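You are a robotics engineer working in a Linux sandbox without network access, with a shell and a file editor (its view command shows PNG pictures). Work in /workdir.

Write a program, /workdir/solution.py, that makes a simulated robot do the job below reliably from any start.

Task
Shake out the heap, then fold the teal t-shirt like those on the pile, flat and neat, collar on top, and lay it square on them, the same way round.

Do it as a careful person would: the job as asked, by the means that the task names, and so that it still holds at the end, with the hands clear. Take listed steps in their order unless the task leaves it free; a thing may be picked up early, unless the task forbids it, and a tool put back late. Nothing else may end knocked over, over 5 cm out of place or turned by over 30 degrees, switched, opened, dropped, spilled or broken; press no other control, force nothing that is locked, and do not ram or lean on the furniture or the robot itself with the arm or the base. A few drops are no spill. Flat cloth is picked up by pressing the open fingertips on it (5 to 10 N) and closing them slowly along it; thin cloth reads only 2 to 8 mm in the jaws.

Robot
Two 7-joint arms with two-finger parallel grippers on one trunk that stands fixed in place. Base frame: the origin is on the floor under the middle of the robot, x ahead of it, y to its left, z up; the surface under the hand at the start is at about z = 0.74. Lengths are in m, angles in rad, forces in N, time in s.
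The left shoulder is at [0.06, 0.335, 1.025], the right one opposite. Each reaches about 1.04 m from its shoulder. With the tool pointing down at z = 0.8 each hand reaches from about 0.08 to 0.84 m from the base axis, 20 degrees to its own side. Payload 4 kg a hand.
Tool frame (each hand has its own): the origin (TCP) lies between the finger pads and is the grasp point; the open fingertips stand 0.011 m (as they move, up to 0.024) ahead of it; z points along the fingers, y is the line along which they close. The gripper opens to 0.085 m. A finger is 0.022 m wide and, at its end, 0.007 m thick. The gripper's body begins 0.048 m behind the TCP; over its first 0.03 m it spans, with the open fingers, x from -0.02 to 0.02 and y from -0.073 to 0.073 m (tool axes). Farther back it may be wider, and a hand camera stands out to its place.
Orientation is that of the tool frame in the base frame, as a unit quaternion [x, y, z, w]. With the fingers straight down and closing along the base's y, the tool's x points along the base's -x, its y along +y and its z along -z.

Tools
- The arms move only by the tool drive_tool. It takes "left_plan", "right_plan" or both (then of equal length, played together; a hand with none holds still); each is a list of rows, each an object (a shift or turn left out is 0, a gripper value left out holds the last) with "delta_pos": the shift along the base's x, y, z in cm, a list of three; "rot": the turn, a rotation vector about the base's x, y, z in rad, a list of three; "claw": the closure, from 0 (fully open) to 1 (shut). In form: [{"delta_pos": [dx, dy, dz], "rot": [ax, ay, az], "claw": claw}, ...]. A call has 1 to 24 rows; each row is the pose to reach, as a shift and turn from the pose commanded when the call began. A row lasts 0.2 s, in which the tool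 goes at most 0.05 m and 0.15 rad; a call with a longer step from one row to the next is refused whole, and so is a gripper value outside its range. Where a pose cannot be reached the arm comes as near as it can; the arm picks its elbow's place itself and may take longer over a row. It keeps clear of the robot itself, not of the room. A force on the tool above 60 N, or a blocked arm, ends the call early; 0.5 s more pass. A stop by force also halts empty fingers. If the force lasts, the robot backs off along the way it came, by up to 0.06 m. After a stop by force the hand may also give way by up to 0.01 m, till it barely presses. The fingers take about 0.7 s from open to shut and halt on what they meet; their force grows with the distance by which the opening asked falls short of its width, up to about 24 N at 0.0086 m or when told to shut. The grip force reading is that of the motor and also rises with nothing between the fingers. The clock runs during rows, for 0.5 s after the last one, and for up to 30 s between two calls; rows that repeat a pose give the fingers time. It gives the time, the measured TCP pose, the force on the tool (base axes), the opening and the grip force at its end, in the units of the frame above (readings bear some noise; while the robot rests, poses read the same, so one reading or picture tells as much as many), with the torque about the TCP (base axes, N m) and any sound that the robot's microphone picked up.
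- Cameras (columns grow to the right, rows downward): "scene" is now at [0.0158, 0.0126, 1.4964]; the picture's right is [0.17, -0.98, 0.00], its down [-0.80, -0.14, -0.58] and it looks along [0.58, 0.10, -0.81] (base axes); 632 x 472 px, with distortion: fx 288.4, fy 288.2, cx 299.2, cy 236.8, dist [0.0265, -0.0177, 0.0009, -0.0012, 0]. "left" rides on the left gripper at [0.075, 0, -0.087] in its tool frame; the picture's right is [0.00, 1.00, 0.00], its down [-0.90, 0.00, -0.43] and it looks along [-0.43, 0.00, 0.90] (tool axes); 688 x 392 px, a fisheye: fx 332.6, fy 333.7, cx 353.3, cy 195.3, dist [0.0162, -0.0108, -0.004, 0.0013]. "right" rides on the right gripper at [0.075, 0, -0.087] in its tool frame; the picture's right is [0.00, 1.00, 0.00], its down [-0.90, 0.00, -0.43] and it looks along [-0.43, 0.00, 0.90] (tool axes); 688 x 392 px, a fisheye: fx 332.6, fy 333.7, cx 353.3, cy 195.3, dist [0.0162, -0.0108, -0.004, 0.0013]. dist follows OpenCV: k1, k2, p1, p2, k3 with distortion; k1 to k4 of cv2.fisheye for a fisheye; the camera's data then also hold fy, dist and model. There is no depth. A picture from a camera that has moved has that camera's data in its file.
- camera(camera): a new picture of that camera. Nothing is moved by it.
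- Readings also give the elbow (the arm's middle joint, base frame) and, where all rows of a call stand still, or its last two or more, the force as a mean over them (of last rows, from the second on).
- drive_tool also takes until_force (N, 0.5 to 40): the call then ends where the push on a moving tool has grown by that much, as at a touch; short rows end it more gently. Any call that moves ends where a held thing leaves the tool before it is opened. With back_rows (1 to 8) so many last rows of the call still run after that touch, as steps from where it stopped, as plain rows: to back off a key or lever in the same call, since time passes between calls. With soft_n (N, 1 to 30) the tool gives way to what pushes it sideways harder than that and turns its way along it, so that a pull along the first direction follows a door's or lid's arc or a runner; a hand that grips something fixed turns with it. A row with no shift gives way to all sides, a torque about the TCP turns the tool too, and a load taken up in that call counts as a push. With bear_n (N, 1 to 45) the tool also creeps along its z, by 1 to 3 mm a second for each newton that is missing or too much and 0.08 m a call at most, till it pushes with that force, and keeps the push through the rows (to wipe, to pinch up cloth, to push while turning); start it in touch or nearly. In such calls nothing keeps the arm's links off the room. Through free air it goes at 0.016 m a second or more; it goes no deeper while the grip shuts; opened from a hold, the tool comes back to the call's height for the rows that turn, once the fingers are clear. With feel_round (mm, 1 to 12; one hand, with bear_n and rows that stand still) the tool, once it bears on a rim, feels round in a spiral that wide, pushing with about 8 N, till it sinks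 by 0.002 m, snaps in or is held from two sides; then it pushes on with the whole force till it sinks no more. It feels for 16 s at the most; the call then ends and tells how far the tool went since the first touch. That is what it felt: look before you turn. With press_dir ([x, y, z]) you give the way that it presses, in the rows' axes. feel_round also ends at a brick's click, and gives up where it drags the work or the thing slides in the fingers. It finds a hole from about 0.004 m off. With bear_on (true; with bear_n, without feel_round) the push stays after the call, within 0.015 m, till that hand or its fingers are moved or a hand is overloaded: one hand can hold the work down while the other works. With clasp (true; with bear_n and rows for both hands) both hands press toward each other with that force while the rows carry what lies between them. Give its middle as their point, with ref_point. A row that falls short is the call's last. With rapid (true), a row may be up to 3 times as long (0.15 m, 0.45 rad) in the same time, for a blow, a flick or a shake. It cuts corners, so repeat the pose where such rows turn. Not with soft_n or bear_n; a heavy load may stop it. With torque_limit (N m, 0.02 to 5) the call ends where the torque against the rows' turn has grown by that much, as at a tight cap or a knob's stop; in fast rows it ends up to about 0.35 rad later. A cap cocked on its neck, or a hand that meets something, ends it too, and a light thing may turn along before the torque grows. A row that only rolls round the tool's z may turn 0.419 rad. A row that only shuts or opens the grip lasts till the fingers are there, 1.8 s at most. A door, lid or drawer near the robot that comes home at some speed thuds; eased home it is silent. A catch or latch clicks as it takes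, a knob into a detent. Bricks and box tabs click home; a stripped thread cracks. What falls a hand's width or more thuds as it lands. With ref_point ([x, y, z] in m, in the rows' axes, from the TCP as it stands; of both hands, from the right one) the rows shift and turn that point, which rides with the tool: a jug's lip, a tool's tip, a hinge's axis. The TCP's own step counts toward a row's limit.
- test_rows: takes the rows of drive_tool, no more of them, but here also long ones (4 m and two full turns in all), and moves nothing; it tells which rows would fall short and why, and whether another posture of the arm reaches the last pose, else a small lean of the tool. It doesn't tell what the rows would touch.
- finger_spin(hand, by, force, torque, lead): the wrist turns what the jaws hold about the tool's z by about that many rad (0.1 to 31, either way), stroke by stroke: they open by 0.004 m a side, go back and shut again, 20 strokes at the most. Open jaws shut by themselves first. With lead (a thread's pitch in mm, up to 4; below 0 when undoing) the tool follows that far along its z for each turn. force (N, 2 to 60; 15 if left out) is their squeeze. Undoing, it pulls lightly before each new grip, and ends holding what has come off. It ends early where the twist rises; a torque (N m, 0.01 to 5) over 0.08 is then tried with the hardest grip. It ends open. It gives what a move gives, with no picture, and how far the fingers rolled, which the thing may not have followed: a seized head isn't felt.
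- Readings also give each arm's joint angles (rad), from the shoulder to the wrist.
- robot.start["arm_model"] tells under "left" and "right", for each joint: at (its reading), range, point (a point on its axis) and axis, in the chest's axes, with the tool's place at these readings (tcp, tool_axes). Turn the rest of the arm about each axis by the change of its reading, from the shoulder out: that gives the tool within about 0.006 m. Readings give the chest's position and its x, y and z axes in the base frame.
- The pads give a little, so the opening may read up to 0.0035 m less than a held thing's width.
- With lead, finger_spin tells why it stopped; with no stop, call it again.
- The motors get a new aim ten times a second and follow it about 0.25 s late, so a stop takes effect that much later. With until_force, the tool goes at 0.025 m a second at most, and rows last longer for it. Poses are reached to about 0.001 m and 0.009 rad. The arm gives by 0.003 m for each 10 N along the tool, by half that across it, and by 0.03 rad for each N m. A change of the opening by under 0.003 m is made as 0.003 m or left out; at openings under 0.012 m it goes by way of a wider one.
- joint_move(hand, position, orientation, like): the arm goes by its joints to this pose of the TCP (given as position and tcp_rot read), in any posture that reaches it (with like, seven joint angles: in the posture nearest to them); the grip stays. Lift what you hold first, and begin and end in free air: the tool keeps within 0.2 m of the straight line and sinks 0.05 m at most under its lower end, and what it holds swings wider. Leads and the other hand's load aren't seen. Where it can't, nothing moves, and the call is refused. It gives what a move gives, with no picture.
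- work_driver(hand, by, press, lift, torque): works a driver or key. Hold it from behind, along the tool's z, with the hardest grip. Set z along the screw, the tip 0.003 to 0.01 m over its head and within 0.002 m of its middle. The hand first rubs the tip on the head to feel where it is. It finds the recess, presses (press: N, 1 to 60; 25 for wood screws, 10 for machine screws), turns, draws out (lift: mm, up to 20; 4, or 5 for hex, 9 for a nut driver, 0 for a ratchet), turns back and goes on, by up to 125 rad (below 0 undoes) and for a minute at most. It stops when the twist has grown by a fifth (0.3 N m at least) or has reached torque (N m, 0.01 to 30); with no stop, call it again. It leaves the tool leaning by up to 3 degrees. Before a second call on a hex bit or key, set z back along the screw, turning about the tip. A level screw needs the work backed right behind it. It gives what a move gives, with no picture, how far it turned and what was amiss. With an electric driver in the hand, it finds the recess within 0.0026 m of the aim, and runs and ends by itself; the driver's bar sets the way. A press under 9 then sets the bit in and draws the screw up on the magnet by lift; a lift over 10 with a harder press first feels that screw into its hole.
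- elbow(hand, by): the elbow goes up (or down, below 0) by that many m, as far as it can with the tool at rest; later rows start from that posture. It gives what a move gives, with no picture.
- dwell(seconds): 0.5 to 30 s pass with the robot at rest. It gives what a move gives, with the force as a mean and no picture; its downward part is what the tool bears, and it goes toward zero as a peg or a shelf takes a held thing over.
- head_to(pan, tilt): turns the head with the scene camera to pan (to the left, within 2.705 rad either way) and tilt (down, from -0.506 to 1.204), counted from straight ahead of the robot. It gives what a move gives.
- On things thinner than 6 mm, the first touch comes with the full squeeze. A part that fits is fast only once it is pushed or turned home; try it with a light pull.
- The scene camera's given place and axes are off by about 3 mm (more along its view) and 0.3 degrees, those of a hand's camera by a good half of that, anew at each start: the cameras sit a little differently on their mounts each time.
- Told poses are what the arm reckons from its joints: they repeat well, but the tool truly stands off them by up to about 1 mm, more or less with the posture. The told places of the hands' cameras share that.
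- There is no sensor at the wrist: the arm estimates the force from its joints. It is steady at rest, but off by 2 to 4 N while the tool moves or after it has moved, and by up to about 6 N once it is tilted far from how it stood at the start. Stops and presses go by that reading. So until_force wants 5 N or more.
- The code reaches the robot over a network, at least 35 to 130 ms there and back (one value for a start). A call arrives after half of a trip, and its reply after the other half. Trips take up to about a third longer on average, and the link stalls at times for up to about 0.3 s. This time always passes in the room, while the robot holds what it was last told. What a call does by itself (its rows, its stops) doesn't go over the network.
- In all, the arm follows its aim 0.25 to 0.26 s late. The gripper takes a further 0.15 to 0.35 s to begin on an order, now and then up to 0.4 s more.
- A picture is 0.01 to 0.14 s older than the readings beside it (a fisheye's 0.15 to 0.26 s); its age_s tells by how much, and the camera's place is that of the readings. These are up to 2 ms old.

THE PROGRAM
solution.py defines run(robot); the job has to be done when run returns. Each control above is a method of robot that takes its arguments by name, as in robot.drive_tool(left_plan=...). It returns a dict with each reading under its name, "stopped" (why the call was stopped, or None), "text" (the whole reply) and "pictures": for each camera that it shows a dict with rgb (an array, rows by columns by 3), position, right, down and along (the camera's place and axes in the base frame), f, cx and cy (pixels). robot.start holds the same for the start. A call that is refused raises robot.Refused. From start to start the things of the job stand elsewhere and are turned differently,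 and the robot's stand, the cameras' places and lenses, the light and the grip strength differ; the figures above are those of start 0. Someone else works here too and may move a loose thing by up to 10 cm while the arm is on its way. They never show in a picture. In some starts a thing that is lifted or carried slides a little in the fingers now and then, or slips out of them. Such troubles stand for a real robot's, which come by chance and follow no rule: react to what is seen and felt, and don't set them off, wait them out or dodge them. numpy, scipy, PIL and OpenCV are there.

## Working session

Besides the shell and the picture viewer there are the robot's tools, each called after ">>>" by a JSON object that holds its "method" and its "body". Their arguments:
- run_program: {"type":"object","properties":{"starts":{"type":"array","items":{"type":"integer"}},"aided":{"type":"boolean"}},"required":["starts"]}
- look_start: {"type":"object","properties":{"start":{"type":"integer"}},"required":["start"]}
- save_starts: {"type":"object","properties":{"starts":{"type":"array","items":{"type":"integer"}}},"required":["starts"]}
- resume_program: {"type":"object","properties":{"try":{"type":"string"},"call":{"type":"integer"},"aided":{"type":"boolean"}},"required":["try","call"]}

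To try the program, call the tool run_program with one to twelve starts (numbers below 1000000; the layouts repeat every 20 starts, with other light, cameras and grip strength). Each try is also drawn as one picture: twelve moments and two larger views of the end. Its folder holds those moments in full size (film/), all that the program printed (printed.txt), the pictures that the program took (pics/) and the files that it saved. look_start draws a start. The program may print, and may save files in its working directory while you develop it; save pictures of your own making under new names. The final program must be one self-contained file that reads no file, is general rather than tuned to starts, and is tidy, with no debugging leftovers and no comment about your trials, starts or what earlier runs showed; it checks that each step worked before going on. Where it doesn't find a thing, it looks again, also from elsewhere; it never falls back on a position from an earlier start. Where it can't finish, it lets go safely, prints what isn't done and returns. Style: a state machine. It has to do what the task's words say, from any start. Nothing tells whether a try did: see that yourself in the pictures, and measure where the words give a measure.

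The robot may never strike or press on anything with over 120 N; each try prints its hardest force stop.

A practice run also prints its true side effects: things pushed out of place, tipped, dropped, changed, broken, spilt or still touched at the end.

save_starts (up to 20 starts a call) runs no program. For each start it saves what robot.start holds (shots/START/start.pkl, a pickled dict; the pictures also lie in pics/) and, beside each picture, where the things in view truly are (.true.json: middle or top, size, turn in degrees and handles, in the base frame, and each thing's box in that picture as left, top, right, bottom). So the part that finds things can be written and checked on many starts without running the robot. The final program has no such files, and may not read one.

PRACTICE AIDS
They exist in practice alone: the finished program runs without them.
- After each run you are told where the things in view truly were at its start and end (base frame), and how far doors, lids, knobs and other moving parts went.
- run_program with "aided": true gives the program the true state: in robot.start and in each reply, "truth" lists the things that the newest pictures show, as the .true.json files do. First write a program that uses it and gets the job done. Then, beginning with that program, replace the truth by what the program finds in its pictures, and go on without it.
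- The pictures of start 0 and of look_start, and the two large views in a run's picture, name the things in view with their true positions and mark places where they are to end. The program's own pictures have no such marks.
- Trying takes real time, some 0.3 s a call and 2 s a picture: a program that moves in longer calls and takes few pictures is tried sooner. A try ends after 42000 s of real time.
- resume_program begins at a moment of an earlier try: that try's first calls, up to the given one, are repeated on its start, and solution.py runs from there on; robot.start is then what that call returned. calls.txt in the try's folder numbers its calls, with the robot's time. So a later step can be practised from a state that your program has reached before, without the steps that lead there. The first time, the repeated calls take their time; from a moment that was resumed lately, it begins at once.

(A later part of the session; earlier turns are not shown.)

```bash
cd /workdir && sed -n 1,520p solution.py
```

```text
"""Shakes out a t-shirt, folds it like those on the pile and lays it on them.

The shirt is lifted by two ends, pulled taut and shaken, then taken by its hem and trailed out face down.
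Its sides and its hem are folded in to the pile's size. Lifted by the folded end and trailed onto the pile,
the package turns print up. After every step the hand cameras look how the shirt lies.
"""

import enum
import functools
import itertools
from typing import NamedTuple

import cv2
import numpy as np
from scipy import ndimage, optimize
from scipy.spatial.transform import Rotation

TABLE_Z = 0.741
WALL_Y = -0.485


class Trouble(Exception):
    """A step didn't go as planned."""


# ---------------------------------------------------------------- pictures

RES = 0.002                                   # side of a top view's cell
ORIGIN = np.array([0.14, -0.56])              # base x, y of its first cell
CELLS = (450, 560)
GRID = ORIGIN + RES * np.stack(np.indices(CELLS), -1)
FINGER_BOXES = (((-0.014, 0.015), (0.039, 0.056), (-0.03, 0.015)),
                ((-0.02, 0.023), (0.036, 0.078), (-0.06, -0.022)))


def unit(v):
    v = np.asarray(v, float)
    return v / (np.linalg.norm(v) + 1e-12)


def heading(angle):
    return np.array([np.cos(angle), np.sin(angle)])


def bearing(v):
    return float(np.arctan2(v[1], v[0]))


def wrap(angle):
    return (angle + np.pi) % (2 * np.pi) - np.pi


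def axes(angle):
    """Rows: the direction at this angle and the one to its left."""
    return np.array([heading(angle), heading(angle + np.pi / 2)])


def disc(radius):
    n = 2 * int(round(radius / RES)) + 1
    return cv2.getStructuringElement(cv2.MORPH_ELLIPSE, (n, n))


def morph(mask, operation, radius):
    return cv2.morphologyEx(mask.astype(np.uint8), operation, disc(radius)) > 0


def grow(mask, radius):
    return morph(mask, cv2.MORPH_DILATE, radius)


def area(mask):
    return float(mask.sum()) * RES ** 2


def blobs(mask, least):
    """Connected parts of at least this area, the largest first."""
    count, labels, stats, _ = cv2.connectedComponentsWithStats(mask.astype(np.uint8))
    order = sorted(range(1, count), key=lambda i: -stats[i, 4])
    return [labels == i for i in order if stats[i, 4] * RES ** 2 >= least]


def around(point, radius):
    return np.linalg.norm(GRID - point, axis=-1) < radius


def centroid(mask):
    return GRID[mask].mean(0)


def outline(mask):
    contours, _ = cv2.findContours(mask.astype(np.uint8), cv2.RETR_EXTERNAL, cv2.CHAIN_APPROX_NONE)
    return ORIGIN + RES * max(contours, key=len)[:, 0, ::-1]


def fill(polygon):
    mask = np.zeros(CELLS, np.uint8)
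    cv2.fillPoly(mask, [np.round((polygon - ORIGIN)[:, ::-1] / RES * 8).astype(np.int32)], 1, shift=3)
    return mask > 0


def sample(image, points, order=0):
    cells = (np.asarray(points) - ORIGIN) / RES
    return ndimage.map_coordinates(image.astype(np.float32), np.moveaxis(np.atleast_2d(cells), -1, 0), order=order)


def project(picture, points, widest=1.0):
    """Pixels of points given in the base frame."""
    offset = points - picture["position"]
    x, y, z = (offset @ np.asarray(picture[axis]) for axis in ("right", "down", "along"))
    k = picture["dist"]
    if picture["model"] == "fisheye":
        r = np.hypot(x, y) + 1e-12
        angle = np.arctan2(r, z)
        a2 = angle ** 2
        scale = angle * (1 + a2 * (k[0] + a2 * (k[1] + a2 * (k[2] + a2 * k[3])))) / r
        u, v, seen = scale * x, scale * y, angle < widest
    else:
        a, b = x / np.maximum(z, 1e-3), y / np.maximum(z, 1e-3)
        r2 = a * a + b * b
        scale = 1 + r2 * (k[0] + r2 * (k[1] + r2 * k[4]))
        u = a * scale + 2 * k[2] * a * b + k[3] * (r2 + 2 * a * a)
        v = b * scale + k[2] * (r2 + 2 * b * b) + 2 * k[3] * a * b
        seen = r2 < 2.2
    pixels = np.stack([picture["f"] * u + picture["cx"], picture["fy"] * v + picture["cy"]], -1)
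    return np.where(seen[..., None], pixels, -1e4).astype(np.float32)


def clear_of_fingers(picture):
    """The pixels of a picture that the open fingers of the camera's own hand don't cover."""
    clear = np.ones(picture["rgb"].shape[:2], np.uint8)
    if "tool_rot" not in picture:
        return clear
    tool = Rotation.from_quat(picture["tool_rot"])
    for side in (-1, 1):
        for box in FINGER_BOXES:
            corners = np.array(list(itertools.product(*box))) * (1, side, 1)
            pixels = project(picture, picture["tool_position"] + tool.apply(corners), widest=2.0)
            cv2.fillConvexPoly(clear, cv2.convexHull(pixels.astype(np.int32)), 0)
    return clear


def chroma(rgb):
    """Green over red, blue over green and brightness, as logarithms."""
    logs = np.log(rgb.astype(np.float32) + 4)
    return np.stack([logs[..., 1] - logs[..., 0], logs[..., 2] - logs[..., 1], logs[..., 1]], -1)


def table_colour(picture):
    """The chroma of the table top in a picture from high up: the warmer of the greens that it shows."""
    near = GRID[60:330:3, 50:510:3]
    pixels = project(picture, np.dstack([near, np.full(near.shape[:2], TABLE_Z)]))
    rgb = cv2.remap(cv2.blur(picture["rgb"], (3, 3)), pixels, None, cv2.INTER_LINEAR).reshape(-1, 3)
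    tones = chroma(rgb[(rgb[:, 1] > 70) & (rgb[:, 1] < 250)])
    green = tones[(tones[:, 0] - tones[:, 1] > 0.17) & (tones[:, 0] > -0.13)]
    if len(green) < 200:
        raise Trouble("a picture doesn't show the table")
    coolness = green[:, 0] + green[:, 1]
    colour = np.median(green[coolness <= np.quantile(coolness, 0.4)], 0)
    for _ in range(3):
        colour = np.median(green[np.linalg.norm(green[:, :2] - colour[:2], axis=1) < 0.12], 0)
    return colour


def classify(rgb, table):
    """Masks of the shirts' teal, their print's colours and the bare work surface."""
    green, blue, light = np.moveaxis(chroma(cv2.GaussianBlur(rgb, (0, 0), 0.7)) - table, -1, 0)
    orange = (blue < -0.36) & (green < -0.2)
    black = (light < -0.85) & (green < 0.08) & ~orange
    teal = (green + blue > 0.16) & (green > 0.07) & ~black
    white = (blue - 0.6 * green > 0.13) & (green < 0.0) & (green > -0.25) & (light > -0.35)
    bare = (np.abs(blue - 0.6 * green + 0.02) < 0.13) & (green > -0.5) & (green < 0.1) & (light > -0.8)
    return {"teal": teal, "orange": orange, "black": black, "white": white, "bare": bare & ~teal}


class View:
    """One picture laid out on a level plane."""

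    def __init__(self, picture, z):
        pixels = project(picture, np.dstack([GRID, np.full(CELLS, z)]))
        self.rgb = cv2.remap(picture["rgb"], pixels, None, cv2.INTER_LINEAR)
        clear = clear_of_fingers(picture)
        self.seen = morph(cv2.remap(clear, pixels, None, cv2.INTER_NEAREST), cv2.MORPH_ERODE, 0.004)
        self.eye = np.asarray(picture["position"], float)
        self.masks = {name: mask & self.seen for name, mask in classify(self.rgb, picture["table"]).items()}
        teal = morph(self.masks["teal"], cv2.MORPH_OPEN, 0.002)
        marks = morph(self.masks["orange"] | self.masks["black"] | self.masks["white"], cv2.MORPH_CLOSE, 0.008)
        hull = np.zeros(CELLS, bool)
        for part in blobs(morph(teal, cv2.MORPH_CLOSE, 0.004), 0.002):
            hull |= fill(cv2.convexHull(outline(part).astype(np.float32))[:, 0])
        cloth = morph(teal | (marks & grow(hull, 0.004)), cv2.MORPH_CLOSE, 0.003)
        self.cloth = morph(ndimage.binary_fill_holes(cloth), cv2.MORPH_OPEN, 0.003)


class Sight:
    """What several views agree on."""

    def __init__(self, pictures, z):
        self.pictures, self.z = pictures, z
        self.views = [View(picture, z) for picture in pictures]
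        self.seen = np.any([view.seen for view in self.views], 0)
        self.cloth = morph(self.everywhere([view.cloth for view in self.views]), cv2.MORPH_CLOSE, 0.003)

    def everywhere(self, masks):
        return self.seen & np.all([mask | ~view.seen for mask, view in zip(masks, self.views)], 0)

    def anywhere(self, name):
        return np.any([view.masks[name] for view in self.views], 0)


# ---------------------------------------------------------------- the shirt's shape
# Shirt coordinates: u from the collar toward the hem, v across.

LENGTH, HALF_BODY = 0.378, 0.146
HALF_OUTLINE = np.array([(0.012, 0.0), (0.0, 0.052), (0.010, 0.064), (0.043, 0.125), (0.098, 0.222),
                         (0.152, 0.185), (0.148, HALF_BODY), (LENGTH, HALF_BODY)])
PATTERN = np.vstack([HALF_OUTLINE, HALF_OUTLINE[:0:-1] * (1, -1)])
MIDDLE = np.array([0.19, 0.0])
HEM_CORNERS = np.array([(LENGTH, HALF_BODY), (LENGTH, -HALF_BODY)])
SLEEVE_TIPS = np.array([(0.098, 0.222), (0.098, -0.222)])
PRINT_BODY, PRINT_WINGS = np.array([0.157, -0.006]), np.array([0.110, -0.003])


def clip(polygon, normal, offset):
    """The part of a polygon on the near side of a line."""
    depth = polygon @ normal - offset
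    points = []
    for i in range(len(polygon)):
        if depth[i - 1] * depth[i] < 0:
            points.append(polygon[i - 1] + (polygon[i] - polygon[i - 1]) * depth[i - 1] / (depth[i - 1] - depth[i]))
        if depth[i] <= 0:
            points.append(polygon[i])
    return np.array(points).reshape(-1, 2)


def folded_shape(left=1.0, right=1.0, length=1.0):
    """The pattern's outline when all is folded in that lies farther out than this."""
    shape = PATTERN
    for normal, offset in (((0, 1), left), ((0, -1), right), ((1, 0), length)):
        shape = clip(shape, np.array(normal), offset)
    return shape


class Frame(NamedTuple):
    """Shirt coordinates on the table: the collar's place, the bearing of the hem, and how well they fit."""

    origin: np.ndarray
    angle: float
    match: float = 0.0

    def place(self, points):
        return self.origin + np.asarray(points, float) @ axes(self.angle)

    def local(self, points):
        return (points - self.origin) @ axes(self.angle).T


class Lie:
    """The pattern lying on the table, folded over along one line at most."""

    def __init__(self, x, y, angle, crease_angle, crease_offset):
        self.values = np.array([x, y, angle, crease_angle, crease_offset])
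        self.frame = Frame(self.values[:2] - MIDDLE @ axes(angle), angle)
        self.normal = heading(crease_angle)
        self.offset = crease_offset + MIDDLE @ self.normal
        self.match = 0.0

    def beyond(self, points):
        """How far points of the pattern are past the crease."""
        return np.asarray(points, float) @ self.normal - self.offset

    def place(self, points):
        return self.frame.place(points - 2 * np.maximum(self.beyond(points), 0)[..., None] * self.normal)

    def direction(self, point, way):
        """Where a direction at a point of the pattern points on the table."""
        return unit(self.place(point + 0.001 * np.asarray(way)) - self.place(point))

    def layers(self):
        parts = clip(PATTERN, self.normal, self.offset), clip(PATTERN, -self.normal, -self.offset)
        return [self.place(part) for part in parts if len(part) > 2]

    def depth(self, point):
        """How far inside the other layer this point of the pattern lies; below zero where it lies alone."""
        twin = point - 2 * self.beyond(point) * self.normal
        return cv2.pointPolygonTest(PATTERN.astype(np.float32), tuple(float(c) for c in twin), True)


def raster(polygons, centre, step, size):
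    image = np.zeros((size, size), np.uint8)
    for polygon in polygons:
        cells = (polygon - centre) / step + (size - 1) / 2
        cv2.fillPoly(image, [np.round(cells[:, ::-1] * 16).astype(np.int32)], 1, shift=4)
    return image


def polar(image):
    """An image unrolled about its centroid, with rings weighted by their length, and that centroid."""
    middle = np.argwhere(image).mean(0)
    rings = np.arange(0.5, 0.45 * len(image))
    turns = np.arange(90) * 2 * np.pi / 90
    cells = middle[:, None, None] + heading(turns)[:, :, None] * rings
    return ndimage.map_coordinates(image.astype(np.float32), cells, order=1) * np.sqrt(rings), middle


@functools.lru_cache(None)
def folded_patterns():
    """Creases all over the pattern, each with its unrolled silhouette and centroid."""
    creases, spectra, centroids = [], [], []
    for angle in np.radians(np.arange(0, 181, 6)):
        for offset in np.arange(0, ((PATTERN - MIDDLE) @ heading(angle)).max() + 0.012, 0.012):
            rings, middle = polar(raster(Lie(0, 0, 0, angle, offset).layers(), 0, 0.01, 71))
            for side in (1, -1):
                creases.append((side * angle, offset))
                spectra.append(np.fft.rfft(np.roll(rings[::-1], 1, 0) if side < 0 else rings, axis=0))
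                centroids.append((middle - 35) * 0.01 * (1, side))
    return creases, np.array(spectra, np.complex64), np.array(centroids)


def window(mask, step, size):
    centre = centroid(mask)
    points = centre + step * (np.stack(np.indices((size, size)), -1) - (size - 1) / 2)
    return centre, (sample(mask, points, 1) > 0.5).astype(np.uint8)


def cover(mask, polygons_of, start, steps):
    """The values near the start whose polygons cover the mask best, and the share that both have in common."""
    centre, image = window(mask, 0.003, 230)

    def miss(change):
        model = raster(polygons_of(start + change), centre, 0.003, 230)
        return cv2.countNonZero(model ^ image) / cv2.countNonZero(model | image)

    simplex = np.vstack([np.zeros(len(steps)), np.diag(steps)])
    best = optimize.minimize(miss, simplex[0], method="Nelder-Mead",
                             options={"initial_simplex": simplex, "xatol": 5e-4, "fatol": 3e-4, "maxfev": 250})
    return start + best.x, 1 - best.fun


def align(mask, shape, angle):
    """The frame, turned about as given, in which a shape covers the mask best."""
    moments = cv2.moments(shape.astype(np.float32) * 1000)
    middle = np.array([moments["m10"], moments["m01"]]) / moments["m00"] / 1000
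    values, match = cover(mask, lambda v: [v[:2] + (shape - middle) @ axes(v[2])],
                          np.r_[centroid(mask), angle], [0.008, 0.008, 0.08])
    return Frame(values[:2] - middle @ axes(values[2]), wrap(values[2]), match)


def refine(mask, lie):
    values, match = cover(mask, lambda v: Lie(*v).layers(), lie.values, [0.012, 0.012, 0.06, 0.08, 0.012])
    found = Lie(*values)
    found.match = match
    return found


def recognise(mask):
    """The lie that explains a silhouette best."""
    creases, spectra, centroids = folded_patterns()
    centre, image = window(mask, 0.01, 71)
    spectrum = np.fft.rfft(polar(image)[0], axis=0)
    common = np.fft.irfft(np.einsum("kr,nkr->nk", spectrum, spectra.conj()), axis=1)
    own = np.fft.irfft((np.abs(spectra) ** 2).sum(2), axis=1)[:, :1]
    scores = 2 * common - own
    starts = []
    for flat in np.argsort(-scores, axis=None)[:3000]:
        index, turn = np.unravel_index(flat, scores.shape)
        angle = turn * 2 * np.pi / 90
        lie = Lie(*(centre - centroids[index] @ axes(angle)), angle, *creases[index])
        marks = lie.place(np.vstack([HEM_CORNERS, SLEEVE_TIPS]))
        if all(np.abs(marks - other).max() > 0.05 for _, other in starts):
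            starts.append((lie, marks))
        if len(starts) == 8:
            break
    return max((refine(mask, lie) for lie, _ in starts), key=lambda lie: lie.match)


def corners(mask):
    """The pointed places of a silhouette: position, outward direction and sharpness (0 to 1)."""
    line = ndimage.gaussian_filter1d(outline(mask), 1.0, axis=0, mode="wrap")
    ahead, behind = np.roll(line, -9, 0) - line, np.roll(line, 9, 0) - line
    ahead, behind = (arm / (np.linalg.norm(arm, axis=1, keepdims=True) + 1e-9) for arm in (ahead, behind))
    inward = (ahead + behind) / 2
    sharp = np.linalg.norm(inward, axis=1) * (sample(mask, line + 0.012 * inward) > 0)
    peaks = (sharp == ndimage.maximum_filter1d(sharp, 17, mode="wrap")) & (sharp > 0.35)
    return [(line[i], -unit(inward[i]), sharp[i]) for i in np.flatnonzero(peaks)]


def flat_tips(sight, mask):
    """Corners of the cloth that two views put at the same place: those lie on the table."""
    near = grow(mask, 0.006)
    found = [(index, *corner) for index, view in enumerate(sight.views)
             for part in blobs(view.cloth, 0.004) if (part & mask).any()
             for corner in corners(part)
             if sample(near, corner[0])[0] and not sample(grow(~view.seen, 0.008), corner[0])[0]]
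    tips = []
    for _, point, outward, _ in sorted(found, key=lambda corner: -corner[3]):
        same = [c for c in found if np.linalg.norm(c[1] - point) < 0.009 and c[2] @ outward > 0.7]
        if len({c[0] for c in same}) > 1 and all(np.linalg.norm(point - tip[0]) > 0.02 for tip in tips):
            tips.append((np.mean([c[1] for c in same], 0), unit(np.mean([c[2] for c in same], 0)),
                         np.mean([c[3] for c in same])))
    return tips


def snap(mask, point, outward, radius=0.035):
    """The place near a point where the silhouette reaches farthest in a direction, or None."""
    line = outline(mask)
    line = line[np.linalg.norm(line - point, axis=1) < radius]
    if len(line) < 5:
        return None
    reach = line @ outward
    return line[reach > reach.max() - 0.002].mean(0)


def face_up(sight, mask, lie):
    """Whether the part of the shirt short of its crease lies with the print up."""
    shown = area(sight.anywhere("orange") & mask & around(lie.place(PRINT_BODY), 0.06))
    return (shown > 0.0005) != (lie.beyond(PRINT_BODY) > 0)


def edge(mask, frame, way, low, high):
    """How far the silhouette reaches along an axis of the frame, in the band between two values of the other."""
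    points = frame.local(GRID[mask])
    across = points @ np.abs(way)[::-1]
    reaches = [np.max(points[band] @ way) for start in np.arange(low, high, 0.004)
               if (band := (across >= start) & (across < start + 0.004)).any()]
    if not reaches:
        raise Trouble("the shirt isn't where it was expected")
    return float(np.median(reaches)) + RES / 4


def lies_flat(mask, frame, folds):
    """Whether the silhouette is that of the flat shirt with just these folds, and nothing sticks out."""
    if frame.match < 0.86:
        return False
    along, across = frame.local(GRID[mask]).T
    for name, side in (("left", 1), ("right", -1)):
        reach = (side * across).max()
        if name in folds:
            good = reach < folds[name] + 0.02
        else:
            good = reach > HALF_BODY + 0.02 and edge(mask, frame, (0, side), 0.33, 0.36) > HALF_BODY - 0.018
        if not good:
            return False
    if "length" in folds:
        return np.ptp(along) < folds["length"] + 0.04
    return edge(mask, frame, (1, 0), -0.06, 0.06) + edge(mask, frame, (-1, 0), -0.06, 0.06) > LENGTH - 0.025


# ---------------------------------------------------------------- the pile

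class Pile(NamedTuple):
    """The top shirt of the pile: its frame, size and height."""

    frame: Frame
    width: float
    length: float
    top: float

    def footprint(self):
        return fill(self.frame.place(folded_shape(self.width / 2, self.width / 2, self.length)))

    def middle(self):
        return self.frame.place((self.length / 2, 0))

    def overhang(self, mask):
        """How far a silhouette reaches past the pile's rectangle."""
        points = self.frame.local(GRID[mask]) - (self.length / 2, 0)
        return (np.abs(points) - (self.length / 2, self.width / 2)).max()


def print_height(pictures, near):
    """The height at which the views of the print near a place come together, or None."""
    z, rays, spots = TABLE_Z + 0.045, [], []
    for view in Sight(pictures, z).views:
        wings = view.masks["white"] & view.cloth & around(near, 0.11)
        if area(wings) > 0.001 and not (grow(wings, 0.008) & ~view.seen).any():
            spots.append(centroid(wings))
            rays.append((view.eye[:2] - spots[-1]) / (view.eye[2] - z))
    if len(rays) < 2:
        return None
    rays, spots = rays - np.mean(rays, 0), spots - np.mean(spots, 0)
    return z - (rays * spots).sum() / (rays * rays).sum()


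def print_frame(sight, near):
    """The frame of a shirt whose print shows whole and smooth near a place, or None."""
    body, wings = (morph(sight.anywhere(name) & sight.cloth & around(near, 0.2), cv2.MORPH_OPEN, 0.002)
                   for name in ("orange", "white"))
    if not all(0.0018 < area(part) < 0.004 for part in (body, wings)):
        return None
    down, wanted = centroid(body) - centroid(wings), PRINT_BODY - PRINT_WINGS
    if abs(np.linalg.norm(down) - np.linalg.norm(wanted)) > 0.008:
        return None
    angle = wrap(bearing(down) - bearing(wanted))
    return Frame(centroid(body) - PRINT_BODY @ axes(angle), angle)


def folded_shirt(sight):
    """The folded shirt in sight that lies print up most neatly, or None."""
    found = []
    for part in blobs(sight.cloth, 0.02):
        body, wings = sight.anywhere("orange") & part, sight.anywhere("white") & part
        if area(body) > 0.0008 and area(wings) > 0.001 and area(part) < 0.06:
            frame = align(part, folded_shape(0.083, 0.083, 0.188), bearing(centroid(body) - centroid(wings)))
            if frame.match > 0.85:
                left, right = (edge(part, frame, (0, side), 0.05, 0.15) for side in (1, -1))
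                end = edge(part, frame, (1, 0), -0.05, 0.05)
                frame = frame._replace(origin=frame.place((0, (left - right) / 2)))
                found.append(Pile(frame, left + right, end, sight.z))
    return max(found, key=lambda pile: pile.frame.match, default=None)


# ---------------------------------------------------------------- moving the arms

HANDS = ("left", "right")
SIDE = {"left": 1, "right": -1}
OPEN = 0.085
TIP = 0.024                                   # shut fingertips ahead of the TCP
WRIST = 0.333                                 # the wrist's middle behind the fingertips
REACH = (0.245, 0.722)                        # from the shoulder to the wrist
MOST_TURN = 2.7                               # of the hand against the arm's direction
```

```bash
cd /workdir && sed -n 520,900p solution.py
```

```text
MOST_TURN = 2.7                               # of the hand against the arm's direction
CAMERA = np.array([0.075, 0.0, -0.087])       # in the tool frame
CAMERA_TILT = 0.447
HOME_JOINTS = (0.3, 0.25, 0.0, 1.55, 0.0, 1.34, -0.3)
FINGERS_DOWN = Rotation.from_quat([1, 0, 0, 0])


class Pose(NamedTuple):
    """A hand: its fingertips' place, its camera's bearing, the way its fingers lean, and their gap."""

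    xy: np.ndarray
    z: float
    turn: float
    lean: np.ndarray = np.zeros(2)
    gap: float = 0.0

    def but(self, **changes):
        return self._replace(**changes)

    def toward(self, goal, share):
        return Pose(*(np.add(a, share * np.subtract(b, a)) for a, b in zip(self, goal)))

    def rotation(self):
        return leaning(self.lean) * Rotation.from_euler("z", self.turn) * FINGERS_DOWN

    def turned_to(self, tool):
        """The pose with the tool in this rotation."""
        along = tool.apply([0, 0, 1])
        lean = unit(along[:2]) * np.arccos(np.clip(-along[2], -1, 1))
        return self.but(turn=bearing((leaning(lean).inv() * tool).apply([1, 0, 0])), lean=lean)

    def tilted(self, lean):
        pose = self.turned_to(leaning(lean) * self.rotation())
        return pose.but(turn=self.turn + wrap(pose.turn - self.turn))

    def eye(self):
        return self.behind(TIP) + self.rotation().apply(CAMERA)

    def behind(self, distance):
        """The point on the tool's axis that far behind the fingertips."""
        return np.r_[self.xy, self.z] - distance * self.rotation().apply([0, 0, 1])


def leaning(lean):
    return Rotation.from_rotvec([lean[1], -lean[0], 0])


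def step_between(start, end):
    """The TCP's shift and turn from one pose to another."""
    return end.behind(TIP) - start.behind(TIP), (end.rotation() * start.rotation().inv()).as_rotvec()


class Arms:
    """The robot's two arms, moved by poses of their fingertips."""

    def __init__(self, robot):
        self.robot = robot
        self.reading = robot.start
        self.gaps = {hand: robot.start[f"{hand}_opening"] for hand in HANDS}
        self.holding = set()
        self.table_colours = {}
        self.shoulders = {hand: np.add(robot.start["arm_model"][hand]["point"][1], robot.start["chest position"])
                          for hand in HANDS}

    def call(self, control, **arguments):
        try:
            self.reading = getattr(self.robot, control)(**arguments)
        except self.robot.Refused as refusal:
            raise Trouble(f"the robot refused a move ({refusal})") from refusal

    def pose(self, hand):
        tool = Rotation.from_quat(self.reading[f"{hand}_tcp_rot"])
        tip = np.add(self.reading[f"{hand}_position"], tool.apply([0, 0, TIP]))
        return Pose(tip[:2], tip[2], 0.0, gap=self.gaps[hand]).turned_to(tool)

    def has_cloth(self, hand):
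        return self.reading[f"{hand}_opening"] > 0.0008

    def reaches(self, hand, pose):
        return REACH[0] < np.linalg.norm(pose.behind(WRIST) - self.shoulders[hand]) < REACH[1]

    def within_reach(self, hand, pose):
        """The pose, turned no farther than the wrist can and leaning as much as the arm needs to get there."""
        away = unit(pose.xy - self.shoulders[hand][:2])
        for extra in sorted(np.arange(-50, 130) / 100, key=abs):
            leant = pose.but(lean=pose.lean + extra * away)
            if self.reaches(hand, leant):
                arm = bearing(leant.behind(WRIST) - self.shoulders[hand])
                return leant.but(turn=np.clip(pose.turn, arm - MOST_TURN, arm + MOST_TURN))
        raise Trouble(f"a place is out of the {hand} arm's reach")

    def rows(self, ways, pace=0.042, spin=0.13):
        """Poses of all hands, one row apart, along their ways."""
        rows = [{hand: self.pose(hand) for hand in ways}]
        for goals in zip(*ways.values()):
            start = rows[-1]
            goals = {hand: self.within_reach(hand, goal) for hand, goal in zip(ways, goals)}
            count = 1
            for hand, goal in goals.items():
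                shift, turn = (8 * np.linalg.norm(part)
                               for part in step_between(start[hand], start[hand].toward(goal, 1 / 8)))
                count = max(count, int(np.ceil(max(shift / pace, turn / spin))))
            rows += [{hand: start[hand].toward(goal, (i + 1) / count) for hand, goal in goals.items()}
                     for i in range(count)]
        return rows[1:]

    def drive(self, rows, **options):
        """One call of drive_tool. Returns why it stopped, if it did."""
        plans = {}
        for hand in rows[0]:
            start = self.pose(hand)
            steps = [(*step_between(start, row[hand]), row[hand].gap) for row in rows]
            plans[f"{hand}_plan"] = [{"delta_pos": (100 * shift).tolist(), "rot": turn.tolist(),
                                      "claw": float(np.clip(1 - gap / OPEN, 0, 1))} for shift, turn, gap in steps]
            self.gaps[hand] = float(rows[-1][hand].gap)
        self.call("drive_tool", **plans, **options)
        return self.reading["stopped"]

    def miss(self, row):
        return max(np.linalg.norm(pose.behind(TIP) - self.reading[f"{hand}_position"]) for hand, pose in row.items())

    def check_grips(self):
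        empty = {hand for hand in self.holding if not self.has_cloth(hand)}
        if empty:
            self.holding -= empty
            raise Trouble("the cloth isn't in the fingers")

    def move(self, ways, pace=0.042, **options):
        """Takes each hand through its poses, all hands in step, and checks that they got there."""
        rows = self.rows(ways, pace)
        for _ in range(8):
            part = rows[:24]
            stopped = self.drive(part, **options)
            self.check_grips()
            if stopped and "left the tool" in stopped:
                rows = rows[int(np.argmin([self.miss(row) for row in part])):]
            elif stopped or self.miss(part[-1]) > 0.012:
                raise Trouble(f"a hand didn't get to its place ({stopped or 'it fell short'})")
            elif len(rows) > len(part):
                rows = rows[len(part):]
            else:
                return
        raise Trouble("a move was stopped again and again")

    def go_home(self):
        """Both hands above the table, elbows up, cameras on the far side."""
        for hand in HANDS:
            pose = Pose(np.array([0.45, 0.2 * SIDE[hand]]), 1.03, 0.0)
            self.call("joint_move", hand=hand, position=pose.behind(TIP).tolist(),
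                      orientation=pose.rotation().as_quat().tolist(), like=list(HOME_JOINTS))

    def raise_elbows(self, hands=HANDS):
        """Brings elbows that have swung aside back over the line from shoulder to wrist."""
        for hand in hands:
            arm = unit((self.pose(hand).behind(WRIST) - self.shoulders[hand])[:2])
            elbow = np.subtract(self.reading[f"{hand}_elbow"], self.shoulders[hand])
            if abs(arm[0] * elbow[1] - arm[1] * elbow[0]) > 0.06:
                self.call("elbow", hand=hand, by=0.3)

    def picture(self, camera):
        """A new picture, with the table's colour as this camera last saw it from high up."""
        picture = dict(self.robot.camera(camera=camera)["pictures"][camera])
        if picture["position"][2] > TABLE_Z + 0.3 or camera not in self.table_colours:
            self.table_colours[camera] = table_colour(picture)
        if camera in HANDS:
            picture.update(tool_rot=self.reading[f"{camera}_tcp_rot"],
                           tool_position=np.array(self.reading[f"{camera}_position"]))
        return dict(picture, table=self.table_colours[camera])

    def aim_cameras(self, eyes):
        """Takes the hands' cameras to these places, looking straight down."""
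        level = Pose(np.zeros(2), 0.0, 0.0, np.array([CAMERA_TILT, 0.0]), OPEN)
        offset = level.eye()
        self.move({hand: [level.but(xy=eye[:2] - offset[:2], z=eye[2] - offset[2])] * 2 for hand, eye in eyes.items()})
        self.raise_elbows(eyes)

    def look_from(self, eyes):
        self.aim_cameras(eyes)
        return [self.picture(hand) for hand in eyes]


# ---------------------------------------------------------------- handling cloth

HOVER = 0.04
PRESS = 7.0
HANG = 0.39                                   # a height from which the whole shirt hangs free
CAMERAS_OUT = {hand: SIDE[hand] * np.pi / 2 for hand in HANDS}
PARKING = {"left": np.array([0.5, 0.45]), "right": np.array([0.62, -0.32])}


class Grip(NamedTuple):
    """Where the open fingers are set down, and where they meet."""

    start: Pose
    end: np.ndarray


def turn_across(axis, wanted):
    """The hand's turn, near the wanted one, at which its fingers close along an axis."""
    return wanted + wrap(2 * (bearing(axis) + np.pi / 2 - wanted)) / 2


def edge_grip(pose, inward, depth=0.02, margin=0.013):
    """For a pose on the cloth's edge: one finger stays on the cloth while the other sweeps the edge against it."""
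    return Grip(pose.but(xy=pose.xy + (depth - margin) / 2 * inward, gap=depth + margin), pose.xy + depth * inward)


def upright_grip(point, inward, turn, z=TABLE_Z + 0.005):
    return edge_grip(Pose(point, z, turn_across(inward, turn)), inward)


def tip_grip(point, outward, turn):
    """The fingers close on a pointed end from both sides."""
    start = Pose(point - 0.014 * outward, TABLE_Z + 0.006, turn_across(outward[::-1] * (1, -1), turn), gap=0.045)
    return Grip(start, start.xy)


class Hold(NamedTuple):
    """Cloth between the hands: their distance, each one's turn while they face ahead, and its roll to the right."""

    span: float
    turns: dict
    rolls: tuple = (0.0, 0.0)

    def poses(self, centre, z, facing=0.0, leans=(0.0, 0.0)):
        """The leans, left and right, are toward the way the hands face."""
        ahead, left = axes(facing)
        return {hand: Pose(centre + SIDE[hand] * self.span / 2 * left, z, self.turns[hand] + facing, -roll * left)
                .tilted(lean * ahead) for hand, roll, lean in zip(HANDS, self.rolls, leans) if hand in self.turns}

    def ways(self, *stations):
        return in_turn(*(self.poses(*station) for station in stations))


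def in_turn(*poses):
    """Each hand's way through a series of poses of all hands."""
    return {hand: [step[hand] for step in poses] for hand in poses[0]}


def facing_of(left, right):
    """The way that two hands at these places face."""
    return wrap(bearing(left - right) - np.pi / 2)


def crossing(poses):
    """The hand nearer to the robot, and how far to its own side it has to go to be out from under the other arm."""
    near, far = sorted(poses, key=lambda hand: poses[hand].xy[0])
    ahead, aside = poses[far].xy - poses[near].xy
    room = poses[near].xy[1] - WALL_Y - 0.16 if near == "right" else np.inf
    return near, max(0.0, min(0.22 + SIDE[near] * aside, 0.25, room)) if ahead > 0.08 else 0.0


class Folder(Arms):
    """The ways in which the hands pick up, shake, lay and fold cloth."""

    def poses(self, hands=HANDS):
        return {hand: self.pose(hand) for hand in hands}

    def station(self, hold, centre, z, facing, least=0.0):
        """A place for a hold, both hands leaning alike and no more than they must to reach it."""
        for lean in np.arange(least, 1.3, 0.02):
            if all(self.reaches(hand, pose) for hand, pose in hold.poses(centre, z, facing, (lean, lean)).items()):
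                return centre, z, facing, (lean, lean)
        raise Trouble("a place is out of the arms' reach")

    def hover(self, grips, clear):
        """Brings the open fingers over their grips; a hand that must pass under the other arm comes in low."""
        above = {hand: grip.start.but(z=grip.start.z + HOVER) for hand, grip in grips.items()}
        aside = {hand: pose.but(z=pose.z + clear) for hand, pose in above.items()}
        if len(grips) == 2:
            near, depth = crossing(above)
            aside[near] = aside[near].but(xy=above[near].xy + (0, SIDE[near] * depth))
        self.move(in_turn(aside, above))
        self.raise_elbows(grips)

    def pinch(self, grips):
        """Presses the fingertips on the cloth, closes them along it and checks that they hold it."""
        self.move({hand: [grip.start] for hand, grip in grips.items()}, pace=0.03)
        for _ in range(4):
            self.drive([self.poses(grips)] * 3, bear_n=PRESS)
            if all(self.reading[f"{hand}_force"][2] > PRESS / 2 for hand in grips):
                break
        down = self.poses(grips)
        shut = {hand: pose.but(xy=grips[hand].end, gap=0.0) for hand, pose in down.items()}
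        rows = [{hand: pose.toward(shut[hand], step / 4).but(gap=pose.gap * (1 - step / 5))
                 for hand, pose in down.items()} for step in (1, 2, 3, 4)]
        if self.drive(rows + [shut] * 2, bear_n=PRESS):
            self.drive([{hand: self.pose(hand).but(xy=pose.xy, gap=0.0) for hand, pose in shut.items()}] * 3)
        self.holding = set(grips)
        self.move({hand: [pose.but(z=pose.z + 0.008)] for hand, pose in self.poses(grips).items()})

    def release(self, hands, away=np.zeros(2), gap=0.03):
        """Opens the fingers and draws them off the cloth's edge, then up."""
        self.holding -= set(hands)
        self.move({hand: [pose.but(gap=gap), pose.but(gap=gap, xy=pose.xy + 0.012 * away, z=pose.z + 0.02),
                          pose.but(gap=gap, xy=pose.xy + 0.02 * away, z=pose.z + HOVER + 0.01)]
                   for hand, pose in self.poses(hands).items()})

    def part(self):
        """Takes a hand that is under the other arm out to its own side."""
        near, depth = crossing(self.poses())
        if depth > 0.1:
            pose = self.pose(near)
            self.move({near: [pose.but(xy=pose.xy + (0, SIDE[near] * depth), lean=np.zeros(2))]})

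    def park(self, hand):
        """Takes an empty hand out of the other one's way."""
        self.part()
        self.move({hand: [Pose(PARKING[hand], TABLE_Z + 0.3, 0.0, gap=0.03)]})
        self.raise_elbows([hand])

    def stretch(self, hold, centre, z, most):
        """Parts the hands until the cloth between them is taut."""
        stopped = self.drive(self.rows(hold._replace(span=most).ways((centre, z))), until_force=6)
        self.check_grips()
        now = self.poses()
        return hold._replace(span=np.linalg.norm(now["left"].xy - now["right"].xy) - (0.035 if stopped else 0.02))

    def shake(self, hold, centre, z):
        rest = hold.poses(centre, z)
        flicks = [hold.poses(centre + (0.03 * way, 0), z + 0.045 * way) for way in (1, -1) * 4]
        self.move(in_turn(rest))
        self.move(in_turn(*flicks, *[rest] * 4), pace=0.14, rapid=True)

    def trail(self, hold, end, facing, way, height, run, first=(0, 0), last=(0, 0)):
        """Draws the hanging cloth along a way while lowering it, so that it trails out flat, and lets go."""
        self.move(hold.ways((end - (run - 0.06) * way, TABLE_Z + height - 0.02, facing, first),
                            (end - 0.06 * way, TABLE_Z + 0.04, facing, last), (end, TABLE_Z + 0.008, facing, last)))
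        self.release(hold.turns, way)

    def fold_over(self, landings, z, lean):
        """Carries the held edge over in an arc to where it is to land and lets go; back again if a hand loses it."""
        starts, ways = self.poses(landings), {}
        for hand, start in starts.items():
            across = landings[hand] - start.xy
            ways[hand] = [start.but(xy=start.xy + across * (1 - np.cos(angle)) / 2,
                                    z=start.z + (z - start.z) * angle / np.pi
                                    + 0.43 * np.linalg.norm(across) * np.sin(angle),
                                    lean=-lean * unit(across) * angle / np.pi)
                          for angle in np.linspace(0, np.pi, 9)[1:]]
        try:
            self.move(ways, pace=0.035)
        except Trouble:
            if len(self.holding) == 1:
                self.move({hand: way[-2::-1] + [starts[hand]] for hand, way in ways.items()}, pace=0.035)
            raise
        self.release(landings, unit(across), gap=0.022)


# ---------------------------------------------------------------- the job

EYE_Z = TABLE_Z + 0.5
WORK_MIDDLE = np.array([0.48, 0.09])
HANDY = Frame(np.array([0.29, 0.0]), np.radians(20))   # a lie at which the two arms keep out of each other's way
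PACKAGE_SPAN = 0.124                                   # between the hands on the folded shirt
PACKAGE_HANG = 0.225                                   # a height from which it hangs free
TAPER = 0.012                                          # the hem is folded narrower: it spreads while it hangs
MOST_STEPS, MOST_TROUBLES, MOST_LAYINGS = 120, 14, 3


class State(enum.Enum):
    SURVEY = enum.auto()
    EXAMINE = enum.auto()
    DRAW_OUT = enum.auto()
    SHAKE_OUT = enum.auto()
    LAY_OUT = enum.auto()
    FOLD_SIDE = enum.auto()
    FOLD_HEM = enum.auto()
    STACK = enum.auto()
    CHECK = enum.auto()
    RECOVER = enum.auto()
    GIVE_UP = enum.auto()
    DONE = enum.auto()


NEXT_FOLD = (State.FOLD_SIDE, State.FOLD_SIDE, State.FOLD_HEM, State.STACK)
HANDLING = (State.DRAW_OUT, State.SHAKE_OUT, State.LAY_OUT, *NEXT_FOLD)


def folding_place(free):
    """The frame nearest to the handy one in which the flat shirt has room all round."""
```

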